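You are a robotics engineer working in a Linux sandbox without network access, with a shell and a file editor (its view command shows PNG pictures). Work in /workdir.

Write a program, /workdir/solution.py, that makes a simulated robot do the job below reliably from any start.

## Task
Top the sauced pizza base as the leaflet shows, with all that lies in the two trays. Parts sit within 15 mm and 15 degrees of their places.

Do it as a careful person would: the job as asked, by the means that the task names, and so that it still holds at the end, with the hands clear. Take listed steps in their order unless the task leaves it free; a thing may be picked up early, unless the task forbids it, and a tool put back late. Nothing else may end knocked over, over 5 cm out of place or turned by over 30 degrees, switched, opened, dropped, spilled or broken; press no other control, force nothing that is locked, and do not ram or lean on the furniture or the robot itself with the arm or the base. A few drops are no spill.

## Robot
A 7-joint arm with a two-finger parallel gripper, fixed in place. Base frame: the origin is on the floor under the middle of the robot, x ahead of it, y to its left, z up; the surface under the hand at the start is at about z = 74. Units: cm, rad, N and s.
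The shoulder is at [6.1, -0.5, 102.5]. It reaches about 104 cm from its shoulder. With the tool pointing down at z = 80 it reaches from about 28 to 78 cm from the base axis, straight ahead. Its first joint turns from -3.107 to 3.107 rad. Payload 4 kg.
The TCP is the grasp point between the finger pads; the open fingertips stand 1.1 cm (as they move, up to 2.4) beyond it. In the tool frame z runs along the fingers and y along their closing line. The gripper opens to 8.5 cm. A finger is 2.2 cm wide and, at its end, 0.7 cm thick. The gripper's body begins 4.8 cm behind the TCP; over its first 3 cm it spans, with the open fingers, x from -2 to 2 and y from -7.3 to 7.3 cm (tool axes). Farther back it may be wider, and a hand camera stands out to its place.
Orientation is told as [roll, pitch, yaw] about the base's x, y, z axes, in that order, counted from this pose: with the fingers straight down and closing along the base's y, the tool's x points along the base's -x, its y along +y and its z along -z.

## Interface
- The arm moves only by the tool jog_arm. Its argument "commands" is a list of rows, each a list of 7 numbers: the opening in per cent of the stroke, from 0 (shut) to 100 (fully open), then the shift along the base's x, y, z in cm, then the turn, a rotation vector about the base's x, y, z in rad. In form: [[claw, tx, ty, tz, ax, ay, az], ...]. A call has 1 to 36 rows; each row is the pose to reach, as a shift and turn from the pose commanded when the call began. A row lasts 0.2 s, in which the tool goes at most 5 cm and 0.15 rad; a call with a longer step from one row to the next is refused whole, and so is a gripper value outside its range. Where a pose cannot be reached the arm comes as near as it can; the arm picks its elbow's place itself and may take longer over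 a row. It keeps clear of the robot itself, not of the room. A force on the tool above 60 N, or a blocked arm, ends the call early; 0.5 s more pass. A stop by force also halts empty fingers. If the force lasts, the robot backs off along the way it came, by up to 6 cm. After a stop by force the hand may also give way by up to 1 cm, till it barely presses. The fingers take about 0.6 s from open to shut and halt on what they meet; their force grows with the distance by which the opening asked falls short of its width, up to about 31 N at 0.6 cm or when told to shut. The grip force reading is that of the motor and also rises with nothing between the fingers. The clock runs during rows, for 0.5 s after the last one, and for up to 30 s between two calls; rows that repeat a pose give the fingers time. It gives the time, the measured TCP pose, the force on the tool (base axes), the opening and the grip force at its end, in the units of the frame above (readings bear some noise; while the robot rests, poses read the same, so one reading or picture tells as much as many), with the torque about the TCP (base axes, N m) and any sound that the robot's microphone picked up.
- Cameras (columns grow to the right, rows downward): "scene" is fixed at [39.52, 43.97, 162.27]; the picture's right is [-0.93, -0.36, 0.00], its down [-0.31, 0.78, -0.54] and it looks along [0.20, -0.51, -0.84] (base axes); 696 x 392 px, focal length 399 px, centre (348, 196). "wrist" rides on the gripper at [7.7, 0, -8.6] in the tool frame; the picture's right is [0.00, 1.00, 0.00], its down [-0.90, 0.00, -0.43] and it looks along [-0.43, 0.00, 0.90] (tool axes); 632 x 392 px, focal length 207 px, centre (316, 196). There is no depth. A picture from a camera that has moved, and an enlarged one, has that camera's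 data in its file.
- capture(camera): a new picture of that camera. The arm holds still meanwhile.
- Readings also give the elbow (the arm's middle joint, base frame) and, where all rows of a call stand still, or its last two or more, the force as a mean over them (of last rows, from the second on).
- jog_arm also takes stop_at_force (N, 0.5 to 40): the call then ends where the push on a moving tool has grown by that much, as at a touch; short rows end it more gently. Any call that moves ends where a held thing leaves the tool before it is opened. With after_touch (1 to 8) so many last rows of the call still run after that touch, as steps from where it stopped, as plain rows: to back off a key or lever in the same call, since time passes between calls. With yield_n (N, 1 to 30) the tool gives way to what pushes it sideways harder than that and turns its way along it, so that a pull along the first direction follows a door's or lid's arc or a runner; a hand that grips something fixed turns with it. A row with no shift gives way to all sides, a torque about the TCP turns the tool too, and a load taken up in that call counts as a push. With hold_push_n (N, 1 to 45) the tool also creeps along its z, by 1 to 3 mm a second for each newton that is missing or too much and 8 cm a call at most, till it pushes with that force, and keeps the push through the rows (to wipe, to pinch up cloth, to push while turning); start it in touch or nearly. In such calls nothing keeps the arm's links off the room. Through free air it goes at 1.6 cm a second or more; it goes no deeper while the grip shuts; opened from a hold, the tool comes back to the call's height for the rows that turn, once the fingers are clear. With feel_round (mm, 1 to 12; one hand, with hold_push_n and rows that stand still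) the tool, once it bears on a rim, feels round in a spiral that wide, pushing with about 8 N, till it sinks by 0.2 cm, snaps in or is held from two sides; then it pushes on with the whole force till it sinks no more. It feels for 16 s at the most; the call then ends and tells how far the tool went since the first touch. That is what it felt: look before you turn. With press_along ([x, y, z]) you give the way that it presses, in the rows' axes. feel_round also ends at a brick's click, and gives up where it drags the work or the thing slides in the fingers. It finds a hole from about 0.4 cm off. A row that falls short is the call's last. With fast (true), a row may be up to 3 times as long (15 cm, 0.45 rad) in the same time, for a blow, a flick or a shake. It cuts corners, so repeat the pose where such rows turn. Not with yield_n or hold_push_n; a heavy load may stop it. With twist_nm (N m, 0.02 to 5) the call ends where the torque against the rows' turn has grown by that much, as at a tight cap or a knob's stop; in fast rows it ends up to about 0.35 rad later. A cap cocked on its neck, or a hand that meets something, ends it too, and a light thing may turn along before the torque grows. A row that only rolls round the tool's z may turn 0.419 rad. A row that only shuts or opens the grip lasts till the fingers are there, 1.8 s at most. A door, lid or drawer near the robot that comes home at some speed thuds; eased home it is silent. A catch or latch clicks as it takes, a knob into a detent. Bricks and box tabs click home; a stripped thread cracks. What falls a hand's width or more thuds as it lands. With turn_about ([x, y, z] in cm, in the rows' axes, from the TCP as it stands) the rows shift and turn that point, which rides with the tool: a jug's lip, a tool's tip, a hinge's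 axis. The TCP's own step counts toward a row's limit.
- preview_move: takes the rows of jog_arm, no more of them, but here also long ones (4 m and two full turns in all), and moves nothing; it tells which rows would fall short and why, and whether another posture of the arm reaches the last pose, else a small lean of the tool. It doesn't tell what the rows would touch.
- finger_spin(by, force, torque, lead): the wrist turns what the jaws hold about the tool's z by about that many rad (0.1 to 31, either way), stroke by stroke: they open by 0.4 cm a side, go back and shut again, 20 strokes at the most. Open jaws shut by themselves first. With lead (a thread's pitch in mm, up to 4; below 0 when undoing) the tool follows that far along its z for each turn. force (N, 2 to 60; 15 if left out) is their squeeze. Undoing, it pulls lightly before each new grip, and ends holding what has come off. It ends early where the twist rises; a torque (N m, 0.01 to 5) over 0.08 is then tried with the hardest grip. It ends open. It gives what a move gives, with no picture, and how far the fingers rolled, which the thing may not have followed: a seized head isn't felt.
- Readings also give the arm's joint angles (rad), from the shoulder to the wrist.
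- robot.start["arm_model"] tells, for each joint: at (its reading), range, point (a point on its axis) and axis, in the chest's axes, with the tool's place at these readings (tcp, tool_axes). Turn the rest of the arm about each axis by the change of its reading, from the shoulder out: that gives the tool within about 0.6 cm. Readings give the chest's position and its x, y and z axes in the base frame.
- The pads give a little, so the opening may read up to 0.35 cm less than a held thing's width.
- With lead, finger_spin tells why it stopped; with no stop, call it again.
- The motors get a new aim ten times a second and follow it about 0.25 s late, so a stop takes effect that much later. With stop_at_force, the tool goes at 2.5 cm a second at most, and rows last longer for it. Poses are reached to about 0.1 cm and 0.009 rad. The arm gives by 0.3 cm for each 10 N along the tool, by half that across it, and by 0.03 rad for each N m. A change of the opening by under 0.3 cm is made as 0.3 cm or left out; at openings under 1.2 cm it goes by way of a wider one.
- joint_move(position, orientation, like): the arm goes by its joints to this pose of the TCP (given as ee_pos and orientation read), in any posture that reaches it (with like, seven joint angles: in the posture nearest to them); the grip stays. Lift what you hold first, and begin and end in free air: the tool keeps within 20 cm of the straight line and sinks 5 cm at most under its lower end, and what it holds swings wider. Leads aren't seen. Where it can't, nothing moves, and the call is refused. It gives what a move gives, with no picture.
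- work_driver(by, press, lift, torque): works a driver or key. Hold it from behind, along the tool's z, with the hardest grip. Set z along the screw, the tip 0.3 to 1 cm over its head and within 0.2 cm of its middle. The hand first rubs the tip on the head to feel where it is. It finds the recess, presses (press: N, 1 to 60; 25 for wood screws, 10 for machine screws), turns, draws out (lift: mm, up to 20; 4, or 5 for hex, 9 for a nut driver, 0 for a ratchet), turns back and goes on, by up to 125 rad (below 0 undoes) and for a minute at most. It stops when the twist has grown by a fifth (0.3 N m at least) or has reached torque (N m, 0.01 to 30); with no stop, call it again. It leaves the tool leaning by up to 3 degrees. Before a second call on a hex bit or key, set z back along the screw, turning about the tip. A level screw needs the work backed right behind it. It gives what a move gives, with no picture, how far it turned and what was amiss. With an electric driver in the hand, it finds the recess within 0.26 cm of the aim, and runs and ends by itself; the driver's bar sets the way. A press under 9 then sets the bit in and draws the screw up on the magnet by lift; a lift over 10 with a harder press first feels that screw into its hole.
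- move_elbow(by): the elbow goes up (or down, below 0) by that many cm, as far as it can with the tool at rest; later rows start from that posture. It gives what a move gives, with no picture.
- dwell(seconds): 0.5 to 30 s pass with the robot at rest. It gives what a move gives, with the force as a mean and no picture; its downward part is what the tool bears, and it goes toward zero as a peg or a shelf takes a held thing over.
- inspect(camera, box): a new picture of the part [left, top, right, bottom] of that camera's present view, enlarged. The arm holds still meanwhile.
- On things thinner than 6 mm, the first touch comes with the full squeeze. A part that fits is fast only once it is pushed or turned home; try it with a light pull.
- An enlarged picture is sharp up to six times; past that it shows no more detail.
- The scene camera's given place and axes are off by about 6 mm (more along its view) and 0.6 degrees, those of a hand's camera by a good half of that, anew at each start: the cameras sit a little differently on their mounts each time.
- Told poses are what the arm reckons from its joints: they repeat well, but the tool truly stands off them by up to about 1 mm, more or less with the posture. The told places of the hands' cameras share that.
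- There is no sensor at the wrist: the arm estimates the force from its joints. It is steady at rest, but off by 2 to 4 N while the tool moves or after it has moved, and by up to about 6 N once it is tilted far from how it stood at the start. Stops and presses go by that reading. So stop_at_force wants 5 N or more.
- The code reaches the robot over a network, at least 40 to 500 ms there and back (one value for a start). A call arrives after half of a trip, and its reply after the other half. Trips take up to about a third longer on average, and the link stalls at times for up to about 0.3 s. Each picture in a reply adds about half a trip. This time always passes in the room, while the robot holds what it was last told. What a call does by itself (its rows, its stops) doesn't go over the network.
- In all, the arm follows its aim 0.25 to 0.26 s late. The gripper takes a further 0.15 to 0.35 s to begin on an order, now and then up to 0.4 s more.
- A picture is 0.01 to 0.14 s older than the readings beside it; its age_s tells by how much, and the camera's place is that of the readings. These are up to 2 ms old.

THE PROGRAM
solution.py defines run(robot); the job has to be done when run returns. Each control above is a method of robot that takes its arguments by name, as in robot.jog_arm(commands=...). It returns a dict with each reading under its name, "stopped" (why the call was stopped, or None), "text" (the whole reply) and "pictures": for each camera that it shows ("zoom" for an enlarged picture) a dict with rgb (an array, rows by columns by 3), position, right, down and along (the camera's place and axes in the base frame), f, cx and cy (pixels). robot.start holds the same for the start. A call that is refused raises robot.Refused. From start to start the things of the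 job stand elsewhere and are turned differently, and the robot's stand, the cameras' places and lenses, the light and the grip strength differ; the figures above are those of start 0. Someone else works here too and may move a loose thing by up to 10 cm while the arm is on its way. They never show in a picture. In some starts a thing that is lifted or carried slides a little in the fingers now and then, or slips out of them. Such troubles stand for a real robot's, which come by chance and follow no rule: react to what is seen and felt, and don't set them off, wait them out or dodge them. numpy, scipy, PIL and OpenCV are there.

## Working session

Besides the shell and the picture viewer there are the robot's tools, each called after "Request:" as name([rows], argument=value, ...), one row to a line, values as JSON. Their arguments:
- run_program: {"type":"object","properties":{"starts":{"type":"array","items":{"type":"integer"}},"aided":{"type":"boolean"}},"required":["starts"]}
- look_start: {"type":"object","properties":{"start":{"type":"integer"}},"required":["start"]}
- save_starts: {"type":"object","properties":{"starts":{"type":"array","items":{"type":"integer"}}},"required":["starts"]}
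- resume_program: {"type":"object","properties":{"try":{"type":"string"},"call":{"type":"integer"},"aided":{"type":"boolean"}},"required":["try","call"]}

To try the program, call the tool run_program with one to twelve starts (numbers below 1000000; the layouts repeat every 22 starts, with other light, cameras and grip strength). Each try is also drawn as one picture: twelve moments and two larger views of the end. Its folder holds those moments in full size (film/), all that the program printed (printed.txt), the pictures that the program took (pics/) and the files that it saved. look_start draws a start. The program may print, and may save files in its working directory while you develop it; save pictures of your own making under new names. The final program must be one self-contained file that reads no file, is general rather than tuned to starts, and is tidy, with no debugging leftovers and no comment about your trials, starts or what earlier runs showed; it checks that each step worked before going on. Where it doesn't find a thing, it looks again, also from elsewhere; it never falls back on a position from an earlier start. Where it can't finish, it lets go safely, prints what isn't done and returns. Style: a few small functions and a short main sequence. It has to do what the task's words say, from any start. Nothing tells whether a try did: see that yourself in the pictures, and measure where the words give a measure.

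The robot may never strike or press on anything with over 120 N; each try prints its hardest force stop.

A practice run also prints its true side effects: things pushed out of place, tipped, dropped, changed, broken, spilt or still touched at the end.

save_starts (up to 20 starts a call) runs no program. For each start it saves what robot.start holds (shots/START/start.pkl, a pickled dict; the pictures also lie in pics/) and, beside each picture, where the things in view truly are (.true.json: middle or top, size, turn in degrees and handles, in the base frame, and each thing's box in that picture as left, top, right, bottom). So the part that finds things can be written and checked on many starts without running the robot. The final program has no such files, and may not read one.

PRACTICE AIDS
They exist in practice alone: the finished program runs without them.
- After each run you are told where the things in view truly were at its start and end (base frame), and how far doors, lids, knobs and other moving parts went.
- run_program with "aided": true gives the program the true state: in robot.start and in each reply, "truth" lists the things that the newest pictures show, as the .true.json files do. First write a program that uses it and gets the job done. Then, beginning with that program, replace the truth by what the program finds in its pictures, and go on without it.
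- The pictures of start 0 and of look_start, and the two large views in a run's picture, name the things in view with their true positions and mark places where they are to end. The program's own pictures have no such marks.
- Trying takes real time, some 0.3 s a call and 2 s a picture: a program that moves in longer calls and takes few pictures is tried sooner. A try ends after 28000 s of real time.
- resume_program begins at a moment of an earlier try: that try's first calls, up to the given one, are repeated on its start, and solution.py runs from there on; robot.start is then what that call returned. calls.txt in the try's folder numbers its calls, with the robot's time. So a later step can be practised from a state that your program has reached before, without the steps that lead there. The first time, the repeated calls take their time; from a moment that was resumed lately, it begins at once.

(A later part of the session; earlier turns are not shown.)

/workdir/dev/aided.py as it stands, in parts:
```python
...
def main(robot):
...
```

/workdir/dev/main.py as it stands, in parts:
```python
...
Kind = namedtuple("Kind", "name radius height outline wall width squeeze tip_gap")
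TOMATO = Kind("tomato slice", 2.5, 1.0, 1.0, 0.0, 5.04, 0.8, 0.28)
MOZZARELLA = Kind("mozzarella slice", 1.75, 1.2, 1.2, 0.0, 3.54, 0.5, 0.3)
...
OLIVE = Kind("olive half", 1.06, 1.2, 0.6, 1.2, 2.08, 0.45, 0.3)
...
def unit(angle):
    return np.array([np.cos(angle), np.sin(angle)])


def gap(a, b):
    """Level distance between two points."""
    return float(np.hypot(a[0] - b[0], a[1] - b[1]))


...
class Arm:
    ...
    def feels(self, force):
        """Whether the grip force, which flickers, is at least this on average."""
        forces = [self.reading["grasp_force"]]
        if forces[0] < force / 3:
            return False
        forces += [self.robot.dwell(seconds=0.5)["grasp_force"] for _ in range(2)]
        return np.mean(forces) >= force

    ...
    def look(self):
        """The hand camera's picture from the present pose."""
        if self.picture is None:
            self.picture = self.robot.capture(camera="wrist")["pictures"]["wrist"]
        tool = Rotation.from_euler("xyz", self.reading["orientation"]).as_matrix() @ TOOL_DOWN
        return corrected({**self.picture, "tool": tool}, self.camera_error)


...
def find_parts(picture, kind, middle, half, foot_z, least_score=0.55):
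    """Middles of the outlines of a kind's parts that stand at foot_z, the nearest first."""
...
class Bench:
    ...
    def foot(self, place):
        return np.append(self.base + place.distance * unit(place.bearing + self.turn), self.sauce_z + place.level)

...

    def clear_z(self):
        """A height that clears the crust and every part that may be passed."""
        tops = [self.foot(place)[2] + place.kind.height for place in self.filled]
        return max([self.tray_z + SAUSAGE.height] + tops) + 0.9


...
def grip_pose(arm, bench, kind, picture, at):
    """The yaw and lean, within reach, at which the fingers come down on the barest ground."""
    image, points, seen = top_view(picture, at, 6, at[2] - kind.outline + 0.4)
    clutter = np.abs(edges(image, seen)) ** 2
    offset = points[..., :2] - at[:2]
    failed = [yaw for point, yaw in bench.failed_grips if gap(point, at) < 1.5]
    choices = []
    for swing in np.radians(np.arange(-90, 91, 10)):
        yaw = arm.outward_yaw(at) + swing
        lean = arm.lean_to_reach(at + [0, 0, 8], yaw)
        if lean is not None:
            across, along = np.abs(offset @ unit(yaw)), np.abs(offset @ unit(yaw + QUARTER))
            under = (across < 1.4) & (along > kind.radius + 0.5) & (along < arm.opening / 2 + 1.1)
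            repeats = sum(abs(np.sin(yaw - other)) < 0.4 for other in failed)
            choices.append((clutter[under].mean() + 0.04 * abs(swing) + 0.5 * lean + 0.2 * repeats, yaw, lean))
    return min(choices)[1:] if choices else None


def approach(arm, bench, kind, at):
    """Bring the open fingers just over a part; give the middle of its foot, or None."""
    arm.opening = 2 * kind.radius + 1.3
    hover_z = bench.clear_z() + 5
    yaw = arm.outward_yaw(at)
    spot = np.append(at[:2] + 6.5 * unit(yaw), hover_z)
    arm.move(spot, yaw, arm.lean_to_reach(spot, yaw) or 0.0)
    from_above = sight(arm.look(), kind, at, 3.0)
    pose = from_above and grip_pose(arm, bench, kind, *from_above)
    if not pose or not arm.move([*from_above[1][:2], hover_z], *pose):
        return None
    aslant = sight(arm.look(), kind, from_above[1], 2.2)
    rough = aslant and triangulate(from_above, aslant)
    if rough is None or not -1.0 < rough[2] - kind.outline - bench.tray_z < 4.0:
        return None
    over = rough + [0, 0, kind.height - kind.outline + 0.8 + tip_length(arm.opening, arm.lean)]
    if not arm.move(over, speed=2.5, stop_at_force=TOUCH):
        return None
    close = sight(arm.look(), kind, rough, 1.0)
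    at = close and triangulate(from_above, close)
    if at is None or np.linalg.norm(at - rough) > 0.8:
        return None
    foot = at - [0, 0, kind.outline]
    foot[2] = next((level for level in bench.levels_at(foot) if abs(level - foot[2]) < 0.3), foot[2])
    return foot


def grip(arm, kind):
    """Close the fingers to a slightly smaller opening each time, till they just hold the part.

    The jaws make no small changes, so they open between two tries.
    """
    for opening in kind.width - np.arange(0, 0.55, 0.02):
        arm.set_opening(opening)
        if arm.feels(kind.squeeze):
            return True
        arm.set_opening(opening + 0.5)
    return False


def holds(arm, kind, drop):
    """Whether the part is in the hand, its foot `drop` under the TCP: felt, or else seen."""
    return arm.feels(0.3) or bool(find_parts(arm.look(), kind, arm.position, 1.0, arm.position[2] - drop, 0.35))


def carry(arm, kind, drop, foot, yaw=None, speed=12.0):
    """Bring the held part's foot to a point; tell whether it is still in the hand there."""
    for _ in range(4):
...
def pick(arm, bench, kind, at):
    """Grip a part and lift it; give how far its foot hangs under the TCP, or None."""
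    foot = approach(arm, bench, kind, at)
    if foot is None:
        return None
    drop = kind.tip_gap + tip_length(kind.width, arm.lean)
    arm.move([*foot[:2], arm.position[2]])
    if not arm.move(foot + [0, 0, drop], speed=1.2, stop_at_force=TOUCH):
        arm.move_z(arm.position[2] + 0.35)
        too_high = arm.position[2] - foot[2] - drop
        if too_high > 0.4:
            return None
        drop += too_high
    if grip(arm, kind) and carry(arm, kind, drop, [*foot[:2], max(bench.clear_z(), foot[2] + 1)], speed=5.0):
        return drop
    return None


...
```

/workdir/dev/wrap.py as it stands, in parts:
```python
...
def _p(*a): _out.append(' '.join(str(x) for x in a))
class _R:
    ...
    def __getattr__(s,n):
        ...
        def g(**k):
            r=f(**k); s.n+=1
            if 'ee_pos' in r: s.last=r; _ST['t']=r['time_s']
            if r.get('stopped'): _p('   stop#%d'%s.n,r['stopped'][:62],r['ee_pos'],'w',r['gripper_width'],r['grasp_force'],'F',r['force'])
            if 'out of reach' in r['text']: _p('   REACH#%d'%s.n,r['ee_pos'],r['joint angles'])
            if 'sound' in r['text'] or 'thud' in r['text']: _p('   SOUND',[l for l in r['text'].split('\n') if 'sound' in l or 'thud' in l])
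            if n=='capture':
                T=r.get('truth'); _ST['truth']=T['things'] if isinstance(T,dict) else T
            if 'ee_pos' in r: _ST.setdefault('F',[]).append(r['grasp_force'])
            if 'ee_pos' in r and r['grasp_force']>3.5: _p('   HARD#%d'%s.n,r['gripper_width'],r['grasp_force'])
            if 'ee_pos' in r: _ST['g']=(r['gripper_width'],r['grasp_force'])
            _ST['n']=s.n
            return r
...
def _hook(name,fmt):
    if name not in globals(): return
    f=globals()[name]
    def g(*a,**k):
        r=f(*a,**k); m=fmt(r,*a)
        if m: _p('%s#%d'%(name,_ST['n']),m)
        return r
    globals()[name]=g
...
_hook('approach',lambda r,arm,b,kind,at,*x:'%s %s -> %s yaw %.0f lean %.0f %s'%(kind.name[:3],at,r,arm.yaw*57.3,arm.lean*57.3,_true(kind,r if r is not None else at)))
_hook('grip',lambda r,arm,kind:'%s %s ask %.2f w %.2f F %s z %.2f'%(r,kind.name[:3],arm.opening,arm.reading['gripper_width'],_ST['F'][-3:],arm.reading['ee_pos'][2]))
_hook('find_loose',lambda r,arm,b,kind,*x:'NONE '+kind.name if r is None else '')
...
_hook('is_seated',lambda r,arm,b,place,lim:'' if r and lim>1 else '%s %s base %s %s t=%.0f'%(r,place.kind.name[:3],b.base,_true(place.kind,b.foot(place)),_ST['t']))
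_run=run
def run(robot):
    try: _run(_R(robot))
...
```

View /workdir/dev/t.png

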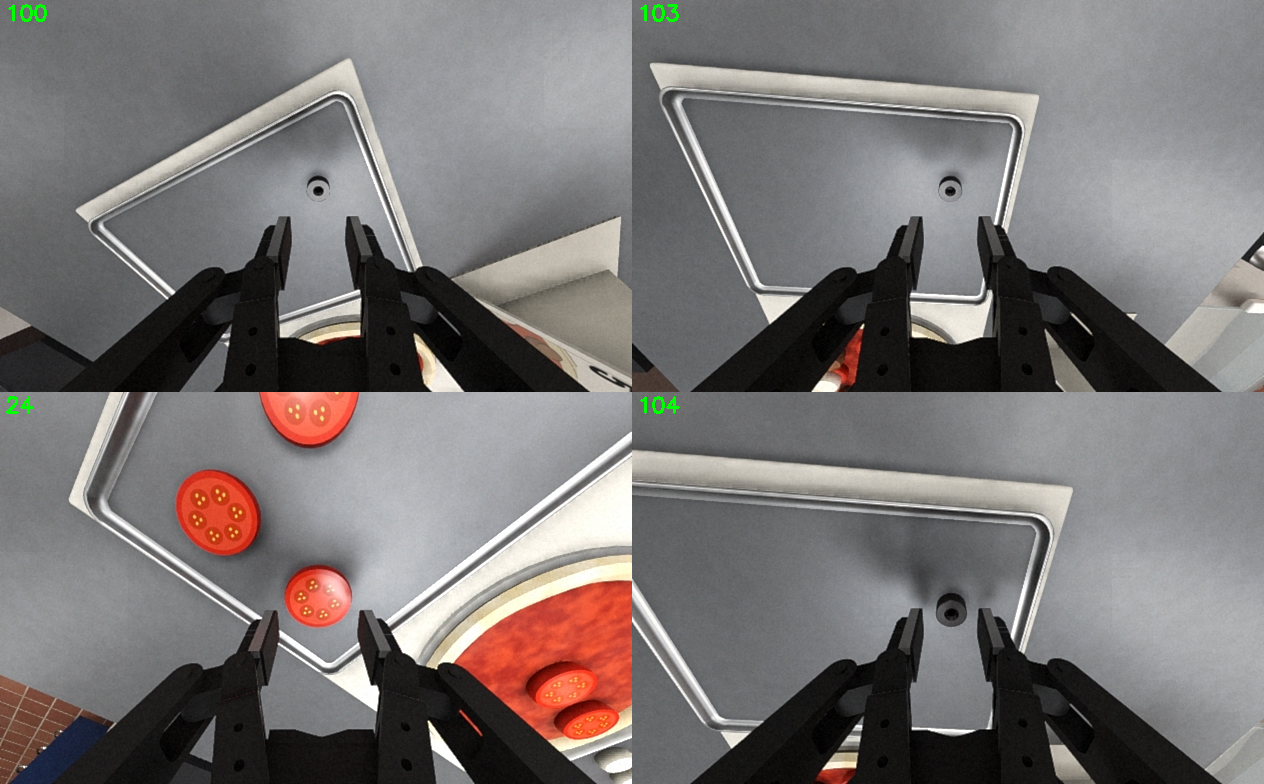

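```bash
cd /workdir && python - <<'E'
s=open('/workdir/dev/main.py').read()
def rep(a,b):
    global s
    assert s.count(a)==1,(s.count(a),a)
    s=s.replace(a,b)
rep("0.0, 5.04, 0.8, 0.28)","0.0, 4.95, 0.5, 0.25)")
rep('''    def clear_z(self):''','''    def failed_yaws(self, point):
        """The yaws at which the part round a point could not be taken."""
        return [yaw for at, yaw in self.failed_grips if gap(at, point) < 1.5]

    def clear_z(self):''')
rep("    failed = [yaw for point, yaw in bench.failed_grips if gap(point, at) < 1.5]\n","")
rep("for other in failed)","for other in bench.failed_yaws(at))")
rep("    spot = np.append(at[:2] + 6.5 * unit(yaw), hover_z)\n","    spot = np.append(at[:2] + (6.5 + 1.5 * (len(bench.failed_yaws(at)) % 3)) * unit(yaw), hover_z)\n")
rep('''def grip(arm, kind):''','''def grip(arm, kind, width):''')
rep("in kind.width - np.arange","in width - np.arange")
rep('''    if grip(arm, kind) and carry(arm, kind, drop, [*foot[:2], max(bench.clear_z(), foot[2] + 1)], speed=5.0):
        return drop
    return None
''','''    if not grip(arm, kind, kind.width - 0.02 * min(len(bench.failed_yaws(at)), 3)):
        return None
    return drop if carry(arm, kind, drop, [*foot[:2], max(bench.clear_z(), foot[2] + 1)], speed=5.0) else None
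''')
rep('''    """Whether the part is in the hand, its foot `drop` under the TCP: felt, or else seen."""
    return arm.feels(0.3) or bool(find_parts(arm.look(), kind, arm.position, 1.0, arm.position[2] - drop, 0.35))''',
'''    """Whether the part is in the hand, its foot `drop` under the TCP: felt, or else seen.

    The fingers hide some of its outline, which only a tomato needs to tell it from the sauce.
    """
    least_score = 0.5 if kind is TOMATO else 0.25
    return arm.feels(0.3) or bool(find_parts(arm.look(), kind, arm.position, 1.0, arm.position[2] - drop, least_score))''')
open('/workdir/dev/main.py','w').write(s)
s=open('/workdir/dev/wrap.py').read()
rep("_hook('grip',lambda r,arm,kind:","_hook('grip',lambda r,arm,kind,w:")
rep("""            r=f(**k); s.n+=1
""","""            inj=n=='jog_arm' and _ST.pop('inject',0)
            if inj:
                rows=[list(x) for x in k['commands']]; d=np.linalg.norm(np.array(rows)[:,1:3],axis=1)
                j=max(int(np.searchsorted(d,inj*d[-1]))-1,0)
                for x in rows[j:]: x[0]+=9
                _p('   INJECT#%d at %.2f'%(s.n+1,inj)); r=f(**{**k,'commands':rows}); s.n+=1
                r=f(commands=[[k['commands'][0][0],0,0,0,0,0,0]])
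            else: r=f(**k)
            s.n+=1
""")
rep("_run=run\n","""_DROP=0.0
_rng=None; _put=put
def put(arm,bench,place,drop):
    global _rng
    if _rng is None: _rng=np.random.default_rng(int(abs(arm.robot.start['ee_pos'][0])*100))
    again=_ST.get('place')==place; _ST['place']=place
    if _rng.random()<_DROP*(0.15 if again else 2 if place.kind is OLIVE else 1): _ST['inject']=_rng.uniform(.15,.97)
    return _put(arm,bench,place,drop)
_run=run
""")
open('/workdir/dev/wrap.py','w').write(s)
E
cat > dev/build.sh <<'E'
# usage: sh dev/build.sh [drop probability]
cd /workdir; (cat dev/main.py; sed "s/^_DROP=.*/_DROP=${1:-0}/" dev/wrap.py) > solution.py
E
sh dev/build.sh 0.5; python -c "import ast;ast.parse(open('/workdir/solution.py').read())"
```

```text
(no output)
```

Request:
run_program(starts=[1,4,11,12,13], aided=true)

```text
start 1: the program ran to its end; ended at 1279 s after 915 calls; force stops 0; side effects: none; picture: runs/030_start1/film.png
truly, at the start (base frame, cm): thick tomato slice middle [49.6, 33.2, 76.3], turned -90.0 degrees; thick tomato slice middle [49.6, 41.8, 76.3], turned -67.0 degrees; thick tomato slice middle [58.0, 33.2, 76.3], turned -44.0 degrees; thick tomato slice middle [58.0, 41.8, 76.3], turned -21.0 degrees; thick tomato slice middle [66.4, 33.2, 76.3], turned 2.0 degrees; mozzarella slice middle [50.0, -9.1, 76.4], turned -90.0 degrees; mozzarella slice middle [50.0, -15.5, 76.4], turned -90.0 degrees; mozzarella slice middle [50.0, -21.9, 76.4], turned -90.0 degrees; mozzarella slice middle [58.0, -9.1, 76.4], turned -90.0 degrees; mozzarella slice middle [58.0, -15.5, 76.4], turned -90.0 degrees; sausage ball middle [58.0, -21.9, 77.1], turned -90.0 degrees; sausage ball middle [66.0, -9.1, 77.1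], turned -20.0 degrees; sausage ball middle [66.0, -15.5, 77.1], turned 50.0 degrees; sausage ball middle [66.0, -21.9, 77.1], turned 120.0 degrees; olive half middle [66.4, 41.8, 76.4], turned -90.0 degrees; topping tray middle [58.0, 37.5, 76.0], turned -90.0 degrees
truly, at the end (base frame, cm): thick tomato slice middle [58.5, 11.1, 76.9], turned -43.0 degrees; thick tomato slice middle [58.8, 18.0, 77.0], turned -21.0 degrees; thick tomato slice middle [58.4, 4.0, 77.0], turned -9.0 degrees; thick tomato slice middle [66.3, 11.5, 77.0], turned -99.0 degrees; thick tomato slice middle [51.7, 11.5, 77.0], turned -117.0 degrees; mozzarella slice middle [59.2, 11.5, 78.0], turned -79.0 degrees; mozzarella slice middle [66.3, 11.5, 78.1], turned -134.0 degrees; mozzarella slice middle [59.2, 4.3, 78.1], turned -153.0 degrees; mozzarella slice middle [58.5, 18.0, 78.0], turned -50.0 degrees; mozzarella slice middle [51.9, 11.4, 78.1], turned 89.0 degrees; sausage ball middle [53.6, 5.7, 77.8], turned -111.0 degrees; sausage ball middle [64.8, 17.2, 77.8], turned -127.0 degrees; sausage ball middle [53.5, 17.1, 77.8], turned 61.0 degrees; sausage ball middle [64.8, 6.0, 77.8], turned -175.0 degrees; olive half middle [59.0, 11.4, 79.2], turned 113.0 degrees; sauced pizza base middle [58.9, 11.5, 76.5], turned -94.0 degrees
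The pizza is topped.

start 4: the program ran to its end; ended at 1219 s after 761 calls; force stops 0; side effects: none; picture: runs/030_start4/film.png
truly, at the start (base frame, cm): thick tomato slice middle [54.6, 18.2, 76.3], turned -90.0 degrees; thick tomato slice middle [54.6, 26.8, 76.3], turned -67.0 degrees; thick tomato slice middle [63.0, 18.2, 76.3], turned -44.0 degrees; thick tomato slice middle [63.0, 26.8, 76.3], turned -21.0 degrees; thick tomato slice middle [71.4, 18.2, 76.3], turned 2.0 degrees; mozzarella slice middle [55.0, -24.1, 76.4], turned -90.0 degrees; mozzarella slice middle [55.0, -30.5, 76.4], turned -90.0 degrees; mozzarella slice middle [55.0, -36.9, 76.4], turned -90.0 degrees; mozzarella slice middle [63.0, -24.1, 76.4], turned -90.0 degrees; mozzarella slice middle [63.0, -30.5, 76.4], turned -90.0 degrees; sausage ball middle [63.0, -36.9, 77.1], turned -90.0 degrees; sausage ball middle [71.0, -24.1, 77.1], turned -20.0 degrees; sausage ball middle [71.0, -30.5, 77.1], turned 50.0 degrees; sausage ball middle [71.0, -36.9, 77.1], turned 120.0 degrees; olive half middle [71.4, 26.8, 76.4], turned -90.0 degrees; topping tray middle [63.0, -30.5, 76.0], turned -90.0 degrees
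truly, at the end (base frame, cm): thick tomato slice middle [56.0, -4.1, 77.0], turned -117.0 degrees; thick tomato slice middle [63.1, 3.1, 77.0], turned -33.0 degrees; thick tomato slice middle [63.3, -11.6, 77.0], turned 24.0 degrees; thick tomato slice middle [70.2, -4.1, 77.0], turned -97.0 degrees; thick tomato slice middle [63.1, -4.1, 77.0], turned 1.0 degrees; mozzarella slice middle [63.3, -4.0, 78.1], turned 11.0 degrees; mozzarella slice middle [70.5, -3.9, 78.1], turned -104.0 degrees; mozzarella slice middle [63.2, -11.5, 78.1], turned -80.0 degrees; mozzarella slice middle [63.2, 3.0, 78.1], turned -96.0 degrees; mozzarella slice middle [56.0, -4.0, 78.1], turned -63.0 degrees; sausage ball middle [68.8, 1.7, 77.8], turned -39.0 degrees; sausage ball middle [57.6, 1.7, 77.8], turned 120.0 degrees; sausage ball middle [69.4, -17.0, 76.7], turned -167.0 degrees; olive half middle [71.4, 26.8, 76.4], turned -90.0 degrees; sauced pizza base middle [63.0, -4.1, 76.5], turned -90.0 degrees; small pizza screen middle [63.0, -4.0, 75.6], turned -90.0 degrees
Not done: 2 x sausage ball not in place.
Not done: 1 x olive half not in place.

start 11: the program ran to its end; ended at 339 s after 189 calls; force stops 0; side effects: none; picture: runs/030_start11/film.png
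truly, at the start (base frame, cm): thick tomato slice middle [49.6, 28.2, 76.3], turned -90.0 degrees; thick tomato slice middle [49.6, 36.8, 76.3], turned -67.0 degrees; thick tomato slice middle [58.0, 28.2, 76.3], turned -44.0 degrees; thick tomato slice middle [58.0, 36.8, 76.3], turned -21.0 degrees; thick tomato slice middle [66.4, 28.2, 76.3], turned 2.0 degrees; mozzarella slice middle [50.0, -14.1, 76.4], turned -90.0 degrees; mozzarella slice middle [50.0, -20.5, 76.4], turned -90.0 degrees; mozzarella slice middle [50.0, -26.9, 76.4], turned -90.0 degrees; mozzarella slice middle [58.0, -14.1, 76.4], turned -90.0 degrees; mozzarella slice middle [58.0, -20.5, 76.4], turned -90.0 degrees; sausage ball middle [58.0, -26.9, 77.1], turned -90.0 degrees; sausage ball middle [66.0, -14.1, 77.1], turned -20.0 degrees; sausage ball middle [66.0, -20.5, 77.1], turned 50.0 degrees; sausage ball middle [66.0, -26.9, 77.1], turned 120.0 degrees; olive half middle [66.4, 36.8, 76.4], turned -90.0 degrees; sauced pizza base middle [58.0, 6.0, 76.5], turned -90.0 degrees
truly, at the end (base frame, cm): thick tomato slice middle [49.6, 28.2, 76.3], turned -90.0 degrees; thick tomato slice middle [49.6, 36.8, 76.3], turned -67.0 degrees; thick tomato slice middle [58.5, 21.7, 77.3], turned -19.0 degrees; thick tomato slice middle [58.0, 36.8, 76.3], turned -21.0 degrees; thick tomato slice middle [66.4, 28.2, 76.3], turned 2.0 degrees; mozzarella slice middle [50.0, -14.1, 76.4], turned -90.0 degrees; mozzarella slice middle [50.0, -20.5, 76.4], turned -90.0 degrees; mozzarella slice middle [50.0, -26.9, 76.4], turned -90.0 degrees; mozzarella slice middle [58.0, -14.1, 76.4], turned -90.0 degrees; mozzarella slice middle [58.0, -20.5, 76.4], turned -90.0 degrees; sausage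 ball middle [58.0, -26.9, 77.1], turned -90.0 degrees; sausage ball middle [66.0, -14.1, 77.1], turned -20.0 degrees; sausage ball middle [66.0, -20.5, 77.1], turned 50.0 degrees; olive half middle [66.4, 36.8, 76.4], turned -90.0 degrees; topping tray middle [58.0, 32.5, 76.0], turned -90.0 degrees; sauced pizza base middle [58.2, 7.4, 76.5], turned -92.0 degrees
Not done: 5 x tomato slice not in place.
Not done: 5 x mozzarella slice not in place.
Not done: 4 x sausage ball not in place.
Not done: 1 x olive half not in place.

start 12: the program ran to its end; ended at 1395 s after 998 calls; force stops 0; side effects: none; picture: runs/030_start12/film.png
truly, at the start (base frame, cm): thick tomato slice middle [49.6, 33.2, 76.3], turned -90.0 degrees; thick tomato slice middle [49.6, 41.8, 76.3], turned -67.0 degrees; thick tomato slice middle [58.0, 33.2, 76.3], turned -44.0 degrees; thick tomato slice middle [58.0, 41.8, 76.3], turned -21.0 degrees; thick tomato slice middle [66.4, 33.2, 76.3], turned 2.0 degrees; mozzarella slice middle [50.0, -9.1, 76.4], turned -90.0 degrees; mozzarella slice middle [50.0, -15.5, 76.4], turned -90.0 degrees; mozzarella slice middle [50.0, -21.9, 76.4], turned -90.0 degrees; mozzarella slice middle [58.0, -9.1, 76.4], turned -90.0 degrees; mozzarella slice middle [58.0, -15.5, 76.4], turned -90.0 degrees; sausage ball middle [58.0, -21.9, 77.1], turned -90.0 degrees; sausage ball middle [66.0, -9.1, 77.1], turned -20.0 degrees; sausage ball middle [66.0, -15.5, 77.1], turned 50.0 degrees; sausage ball middle [66.0, -21.9, 77.1], turned 120.0 degrees; olive half middle [66.4, 41.8, 76.4], turned -90.0 degrees; topping tray middle [58.0, -15.5, 76.0], turned -90.0 degrees
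truly, at the end (base frame, cm): thick tomato slice middle [51.3, 10.3, 77.0], turned 171.0 degrees; thick tomato slice middle [58.1, 18.2, 77.0], turned -16.0 degrees; thick tomato slice middle [58.1, 4.3, 77.0], turned 12.0 degrees; thick tomato slice middle [65.5, 10.9, 77.0], turned -154.0 degrees; thick tomato slice middle [58.4, 11.3, 77.0], turned -32.0 degrees; mozzarella slice middle [58.3, 11.1, 78.1], turned -82.0 degrees; mozzarella slice middle [65.4, 10.9, 78.1], turned -71.0 degrees; mozzarella slice middle [57.7, 3.8, 78.1], turned 171.0 degrees; mozzarella slice middle [58.1, 18.3, 78.1], turned -74.0 degrees; mozzarella slice middle [51.0, 10.9, 78.1], turned -165.0 degrees; sausage ball middle [52.5, 5.3, 77.9], turned -152.0 degrees; sausage ball middle [64.0, 16.4, 77.8], turned -99.0 degrees; sausage ball middle [64.0, 5.4, 77.9], turned 117.0 degrees; sausage ball middle [52.6, 16.6, 77.8], turned -146.0 degrees; olive half middle [58.0, 10.9, 79.3], turned 175.0 degrees; sauced pizza base middle [58.0, 11.0, 76.5], turned -90.0 degrees
The pizza is topped.

start 13: the program ran to its end; ended at 700 s after 465 calls; force stops 0; side effects: none; picture: runs/030_start13/film.png
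truly, at the start (base frame, cm): thick tomato slice middle [49.6, 33.2, 76.3], turned -90.0 degrees; thick tomato slice middle [49.6, 41.8, 76.3], turned -67.0 degrees; thick tomato slice middle [58.0, 33.2, 76.3], turned -44.0 degrees; thick tomato slice middle [58.0, 41.8, 76.3], turned -21.0 degrees; thick tomato slice middle [66.4, 33.2, 76.3], turned 2.0 degrees; mozzarella slice middle [50.0, -9.1, 76.4], turned -90.0 degrees; mozzarella slice middle [50.0, -15.5, 76.4], turned -90.0 degrees; mozzarella slice middle [50.0, -21.9, 76.4], turned -90.0 degrees; mozzarella slice middle [58.0, -9.1, 76.4], turned -90.0 degrees; mozzarella slice middle [58.0, -15.5, 76.4], turned -90.0 degrees; sausage ball middle [58.0, -21.9, 77.1], turned -90.0 degrees; sausage ball middle [66.0, -9.1, 77.1], turned -20.0 degrees; sausage ball middle [66.0, -15.5, 77.1], turned 50.0 degrees; sausage ball middle [66.0, -21.9, 77.1], turned 120.0 degrees; olive half middle [66.4, 41.8, 76.4], turned -90.0 degrees; topping tray middle [58.0, -15.5, 76.0], turned -90.0 degrees
truly, at the end (base frame, cm): thick tomato slice middle [51.1, 11.2, 77.0], turned -83.0 degrees; thick tomato slice middle [58.3, 18.7, 77.0], turned -31.0 degrees; thick tomato slice middle [57.8, 4.5, 77.0], turned -27.0 degrees; thick tomato slice middle [65.5, 11.4, 77.0], turned -100.0 degrees; thick tomato slice middle [58.3, 11.4, 77.0], turned 8.0 degrees; mozzarella slice middle [58.2, 11.2, 78.1], turned 63.0 degrees; mozzarella slice middle [50.5, -15.4, 76.4], turned -90.0 degrees; mozzarella slice middle [50.4, -21.8, 76.4], turned -90.0 degrees; mozzarella slice middle [58.3, 18.7, 78.1], turned -51.0 degrees; mozzarella slice middle [54.3, -2.7, 76.1], turned -74.0 degrees; sausage ball middle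 [58.4, -21.9, 77.1], turned -90.0 degrees; sausage ball middle [66.5, -9.2, 77.1], turned -20.0 degrees; sausage ball middle [66.4, -15.6, 77.1], turned 50.0 degrees; sausage ball middle [66.4, -22.0, 77.1], turned 120.0 degrees; olive half middle [66.4, 41.8, 76.4], turned -90.0 degrees; topping tray middle [58.4, -15.5, 76.0], turned -90.0 degrees
Not done: 3 x mozzarella slice not in place.
Not done: 4 x sausage ball not in place.
Not done: 1 x olive half not in place.
```

```bash
cd /workdir
cat > dev/tr.sh <<'E'
# usage: tr.sh run_folder [from_call] : condensed trace
sed -E 's/stopped in row [0-9]+: the held thing left the tool; the commanded/LEFT/; s/stopped in row [0-9]+: the force on the tool changed by as much as/FORCE/; s/ +/ /g' runs/$1/trace.txt | awk -v a=${2:-0} -v b=${3:-99999} '{ if (match($0,/#[0-9]+/)) n=substr($0,RSTART+1,RLENGTH-1)+0; if (n>=a && n<=b) print }' | cut -c1-150
E
echo == 11; sh dev/tr.sh 030_start11 25; echo == 4; sh dev/tr.sh 030_start4 | tail -22; echo == 13; sh dev/tr.sh 030_start13 | tail -24
```

```text
== 11
approach#31 tom [58.05 28.24 76.9 ] -> [58.03 28.23 75.9 ] yaw 228 lean 0 true [-0.03 -0.03 -0.1 ] tilt 0
grip#36 True tom ask 4.95 w 4.96 F [1.3, 0.4, 0.2] z 78.23
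 INJECT#40 at 0.31
holds#42 EMPTY looked 4.92 [0.8, 0.4, 0.0] true [ 0.22 21.9 -4.2 ] tilt 20
approach#52 tom [58.2 21.17 76.9 ] -> [58.23 21.13 76.32] yaw 182 lean 0 true [-0.03 -0.13 -1.12] tilt 20
grip#57 True tom ask 4.95 w 5.00 F [1.3, 1.5, 1.5] z 79.13
holds#61 EMPTY looked 4.96 [0.1, 0.0, 0.0] true [ 0.07 -0.13 -4.5 ] tilt 26
approach#71 tom [58.29 21.33 76.9 ] -> [58.34 21.18 76.47] yaw 152 lean 0 true [-0.04 -0.18 -1.57] tilt 26
grip#76 True tom ask 4.93 w 5.00 F [1.3, 2.0, 1.0] z 79.14
holds#78 EMPTY looked 4.96 [2.0, 1.0, 0.0] true [-0.14 0.02 -4.5 ] tilt 28
approach#88 tom [58.14 21.61 76.9 ] -> [58.18 21.32 76.33] yaw 212 lean 0 true [ 0.02 -0.12 -1.43] tilt 28
grip#93 True tom ask 4.91 w 4.96 F [2.2, 1.6, 1.8] z 79.10
holds#95 EMPTY looked 4.92 [1.6, 1.8, 0.0] true [ 0.22 -0.02 -4.4 ] tilt 29
approach#105 tom [58.4 21.79 76.9 ] -> [58.51 21.5 76.71] yaw 242 lean 0 true [-0.11 -0.2 -1.71] tilt 29
grip#110 True tom ask 4.89 w 4.92 F [0.3, 0.9, 0.4] z 79.07
holds#112 EMPTY looked 4.92 [0.9, 0.4, 0.0] true [-0.11 -0.2 -4.5 ] tilt 30
approach#122 tom [58.4 21.66 76.9 ] -> [58.45 21.49 76.46] yaw 182 lean 0 true [-0.05 -0.19 -1.56] tilt 30
grip#127 True tom ask 4.89 w 4.96 F [1.8, 1.7, 1.5] z 79.13
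holds#131 EMPTY looked 4.92 [0.1, 0.0, 0.1] true [ 0.05 0.01 -4.5 ] tilt 33
approach#141 tom [58.47 21.94 76.9 ] -> [58.52 21.73 76.68] yaw 122 lean 0 true [-0.02 -0.23 -1.78] tilt 33
grip#162 True tom ask 4.79 w 4.81 F [1.1, 1.2, 0.1] z 79.01
 stop#163 LEFT [58.47, 21.69, 80.6] w 4.81 0.2 F [0.7, 0.5, -0.2]
holds#166 looked 4.81 [0.2, 0.2, 0.1] true [-0.07 -0.19 -3.37] tilt 34
holds#170 EMPTY looked 4.77 [0.1, 0.1, 0.0] true [-0.12 -0.23 -4.5 ] tilt 34
approach#180 tom [58.42 21.96 76.9 ] -> [58.47 21.76 76.61] yaw 152 lean 0 true [-0.07 -0.26 -1.71] tilt 34
grip#185 True tom ask 4.89 w 4.92 F [1.7, 1.0, 1.1] z 79.16
holds#187 EMPTY looked 4.88 [1.0, 1.1, 0.0] true [ 0.03 -0.06 -4.5 ] tilt 37
== 4
grip#579 True sau ask 3.04 w 3.08 F [0.7, 1.4, 0.7] z 78.85
is_seated#591 True sau base [63.2 -4.08] true [-0.06 0.13 0.02] tilt 0 t=946
approach#597 sau [ 71. -30.87 77.43] -> [ 70.92 -30.48 75.78] yaw 155 lean 5 true [-0.02 -0.02 0.02] tilt 0
grip#610 True sau ask 3.02 w 3.04 F [0.9, 0.8, 0.9] z 78.89
is_seated#622 True sau base [63.18 -4.07] true [-0.03 0.12 0.02] tilt 0 t=996
approach#628 sau [ 70.72 -35.01 77.43] -> [ 70.9 -36.89 75.78] yaw 141 lean 10 true [-0. -0.01 0.02] tilt 0
grip#655 True sau ask 2.90 w 2.92 F [0.2, 1.2, 0.8] z 78.94
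 INJECT#659 at 0.74
holds#661 EMPTY looked 2.88 [1.6, 0.5, 0.0] true [ 0.56 -7.27 -4.58] tilt 0
approach#669 sau [ 69.35 -16.7 77.43] -> None yaw 105 lean 0 true [ 0.05 -0.3 -2.03] tilt 0
approach#678 sau [ 69.37 -16.71 77.43] -> [ 69.43 -16.95 75.2 ] yaw 75 lean 0 true [-0.03 -0.05 0.2 ] tilt 0
 stop#680 FORCE [69.5, -16.89, 79.18] w 4.32 0.2 F [-0.7, -0.5, -0.3]
approach#691 sau [ 69.37 -16.72 77.43] -> [ 69.39 -16.89 75.78] yaw 105 lean 0 true [ 0.01 -0.11 -0.38] tilt 0
grip#706 True sau ask 2.94 w 2.97 F [1.0, 1.3, 0.9] z 78.78
holds#710 EMPTY looked 2.92 [0.2, 0.1, 0.1] true [ 0.01 -0.11 -4.58] tilt 0
approach#720 sau [ 69.3 -16.68 77.43] -> [ 69.27 -16.94 74.34] yaw 135 lean 0 true [ 0.13 -0.06 1.06] tilt 0
 stop#722 FORCE [69.25, -16.92, 78.69] w 4.32 0.4 F [-1.4, 1.3, 0.1]
approach#733 sau [ 69.3 -16.68 77.43] -> [ 69.34 -16.97 74.46] yaw 75 lean 0 true [ 0.06 -0.03 0.94] tilt 0
 stop#735 FORCE [69.4, -16.99, 79.15] w 4.32 0.4 F [-2.0, -0.3, 0.0]
approach#746 sau [ 69.32 -16.69 77.43] -> [ 69.29 -16.99 75.41] yaw 225 lean 0 true [ 0.11 -0.01 -0.01] tilt 0
 stop#748 FORCE [69.26, -17.0, 79.14] w 4.32 0.5 F [-1.9, -2.2, 0.8]
approach#759 sau [ 69.3 -16.71 77.43] -> None yaw 105 lean 0 true [ 0.1 -0.29 -2.03] tilt 0
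== 13
holds#307 EMPTY looked 3.47 [0.7, 1.0, 0.0] true [ 0.07 7.42 -2.1 ] tilt 0
approach#317 moz [51.69 2.89 77.7 ] -> [51.71 2.9 76.5 ] yaw 194 lean 0 true [ 0.09 0.1 -0.2 ] tilt 165
grip#322 True moz ask 3.54 w 3.53 F [0.4, 1.0, 0.2] z 79.26
holds#326 looked 3.53 [0.2, 0.3, 0.2] true [ 0.09 -0. -0.5 ] tilt 163
is_seated#335 True moz base [58.2 11.37] true [ 0. -0.17 0. ] tilt 180 t=509
approach#341 moz [ 57.91 -15.51 77. ] -> [ 57.9 -15.5 75.8] yaw 164 lean 0 true [0.1 0. 0. ] tilt 0
grip#358 True moz ask 3.46 w 3.47 F [1.2, 0.9, 1.4] z 78.30
 INJECT#362 at 0.54
holds#366 EMPTY looked 3.47 [0.1, 0.1, 0.0] true [ 7.2 -0.14 -2.1 ] tilt 180
approach#376 moz [54.54 -2.67 77. ] -> [54.31 -3.01 75.06] yaw 257 lean 0 true [0.19 0.31 0.34] tilt 4
 stop#378 FORCE [54.33, -2.99, 78.63] w 4.88 0.1 F [0.4, 1.1, 1.4]
approach#389 moz [54.53 -2.69 77. ] -> [54.33 -2.89 75.29] yaw 177 lean 0 true [0.17 0.19 0.11] tilt 4
 stop#391 FORCE [54.33, -2.87, 79.08] w 4.88 0.3 F [0.2, 0.2, -0.3]
approach#402 moz [54.54 -2.62 77. ] -> [54.34 -2.88 75.8 ] yaw 107 lean 0 true [ 0.16 0.18 -0.4 ] tilt 4
grip#407 True moz ask 3.50 w 3.56 F [2.1, 2.8, 2.7] z 78.82
holds#411 EMPTY looked 3.47 [0.1, 0.0, 0.1] true [-0.04 0.18 -4.3 ] tilt 4
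approach#421 moz [54.36 -2.65 77. ] -> [54.25 -2.95 75.13] yaw 257 lean 0 true [0.05 0.25 0.17] tilt 4
 stop#423 FORCE [54.26, -2.96, 78.69] w 4.81 0.0 F [0.9, 1.1, 0.5]
approach#434 moz [54.39 -2.61 77. ] -> [54.26 -2.83 75.41] yaw 147 lean 0 true [ 0.04 0.13 -0.11] tilt 4
 stop#436 FORCE [54.28, -2.83, 79.13] w 4.81 0.0 F [1.2, -0.9, 1.2]
approach#447 moz [54.41 -2.59 77. ] -> [54.17 -2.88 75.11] yaw 207 lean 0 true [0.13 0.18 0.19] tilt 3
 stop#449 FORCE [54.14, -2.91, 79.12] w 4.81 0.3 F [0.5, 0.5, 1.6]
approach#460 moz [54.38 -2.62 77. ] -> [54.13 -2.88 75.22] yaw 177 lean 0 true [0.17 0.18 0.18] tilt 3
 stop#462 FORCE [54.1, -2.85, 79.11] w 4.81 0.5 F [-1.6, 0.9, 2.5]
```

```bash
cd /workdir && cat > dev/show3.py <<'E'
# usage: show3.py out.png run:call ... : first approach picture at/after that call, centre crop enlarged
import pickle,sys,cv2,numpy as np
ims=[]
for a in sys.argv[2:]:
    r,n=a.split(':'); L=pickle.load(open('runs/%s/log.pkl'%r,'rb'))
    e=next(e for e in L if e['n']>=int(n)); im=cv2.imdecode(e['png'],1)[...,::-1][10:290,136:496]
    im=cv2.resize(im,None,fx=1.2,fy=1.2,interpolation=cv2.INTER_CUBIC).copy(); cv2.putText(im,a[4:]+' '+e['tag'][:8],(5,20),0,0.6,(0,255,0),2); ims.append(im)
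while len(ims)%3: ims.append(ims[0]*0)
cv2.imwrite(sys.argv[1],np.vstack([np.hstack(ims[i:i+3]) for i in range(0,len(ims),3)]))
E
python dev/show3.py dev/t.png 030_start11:48 030_start4:674 030_start13:372 030_start11:52 030_start4:678 030_start13:376; python - <<'E'
import json,glob
f=glob.glob('/workdir/shots/7/**/*scene*.true.json',recursive=True)[0]
T=json.load(open(f)); T=T['things'] if isinstance(T,dict) else T
for t in T:
    if not any(k in t['name'] for k in('saus','olive','tom','mozz')): print({k:v for k,v in t.items() if k!='box'})
E
for s in 1 12; do echo == $s; grep -A4 INJECT runs/030_start$s/trace.txt | grep -E "^approach" | sed -E 's/ +/ /g; s/\[[^]]*\] -> //' | cut -c1-100; done
```

```text
{'name': 'topping tray', 'centre': [58.0, 27.5, 76.0], 'size': [22.0, 28.0, 1.2], 'yaw': -90.0, 'tilt': 0, 'foot_top_z': [75.4, 76.6]}
== 1
approach#54 tom [59.54 24.09 76.72] yaw 275 lean 0 true [-0.04 0.01 -1.42] tilt 29
approach#253 tom [49.01 27.85 76.47] yaw 203 lean 0 true [-0.01 -0.05 -0.67] tilt 14
approach#347 tom [60.26 24.27 76.67] yaw 275 lean 0 true [-0.06 0.03 -1.57] tilt 34
approach#492 moz [55.08 8.62 76.57] yaw 170 lean 0 true [ 0.02 -0.02 -0.07] tilt 180
approach#579 moz [ 55.93 -10.37 75.87] yaw 198 lean 0 true [-0.03 -0.03 -0.07] tilt 180
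approach#637 moz [53.66 -9.2 75.87] yaw 229 lean 0 true [-0.06 -0. -0.07] tilt 0
approach#885 oli [61.43 16.32 76.57] yaw 197 lean 0 true [-0.03 0.08 -0.37] tilt 140
approach#898 oli [61.38 16.06 77.07] yaw 167 lean 0 true [-0.08 0.14 -0.87] tilt 144
== 12
approach#88 tom [62.83 23.93 76.27] yaw 263 lean 0 true [ 0.07 0.17 -1.17] tilt 24
approach#134 tom [50.37 18.58 76.83] yaw 253 lean 0 true [ 0.23 0.02 -0.53] tilt 15
approach#188 tom [63.67 23.85 76.17] yaw 263 lean 0 true [ 0.13 0.05 -1.27] tilt 23
approach#242 tom [54.21 27.87 76.3 ] yaw 200 lean 0 true [ 0.09 0.03 -0.8 ] tilt 13
approach#359 moz [58.69 15.16 76.99] yaw 277 lean 0 true [ 0.11 -0.06 -0.69] tilt 26
approach#427 moz [51.11 -1.91 75.45] yaw 258 lean 0 true [ 0.19 0.01 -0.05] tilt 180
approach#487 moz [51.76 5.96 76.52] yaw 228 lean 0 true [ 0.14 0.04 -0.02] tilt 0
approach#607 moz [ 53. -11.74 75.82] yaw 167 lean 0 true [ 0.2 -0.06 -0.02] tilt 0
approach#724 sau [ 65.91 -21.8 75.82] yaw 130 lean 0 true [ 0.09 -0.1 -0.02] tilt 0
approach#794 sau [ 70.05 -10.83 75.82] yaw 171 lean 0 true [ 0.25 0.03 -0.22] tilt 80
approach#880 sau [56.39 8.27 76.52] yaw 150 lean 0 true [ 0.11 -0.07 -0.92] tilt 80
approach#893 sau [56.34 8.24 76.52] yaw 120 lean 0 true [ 0.16 -0.04 -0.92] tilt 80
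approach#979 oli [63.43 31.18 75.82] yaw 249 lean 0 true [ 0.17 0.02 -0.02] tilt 0
```

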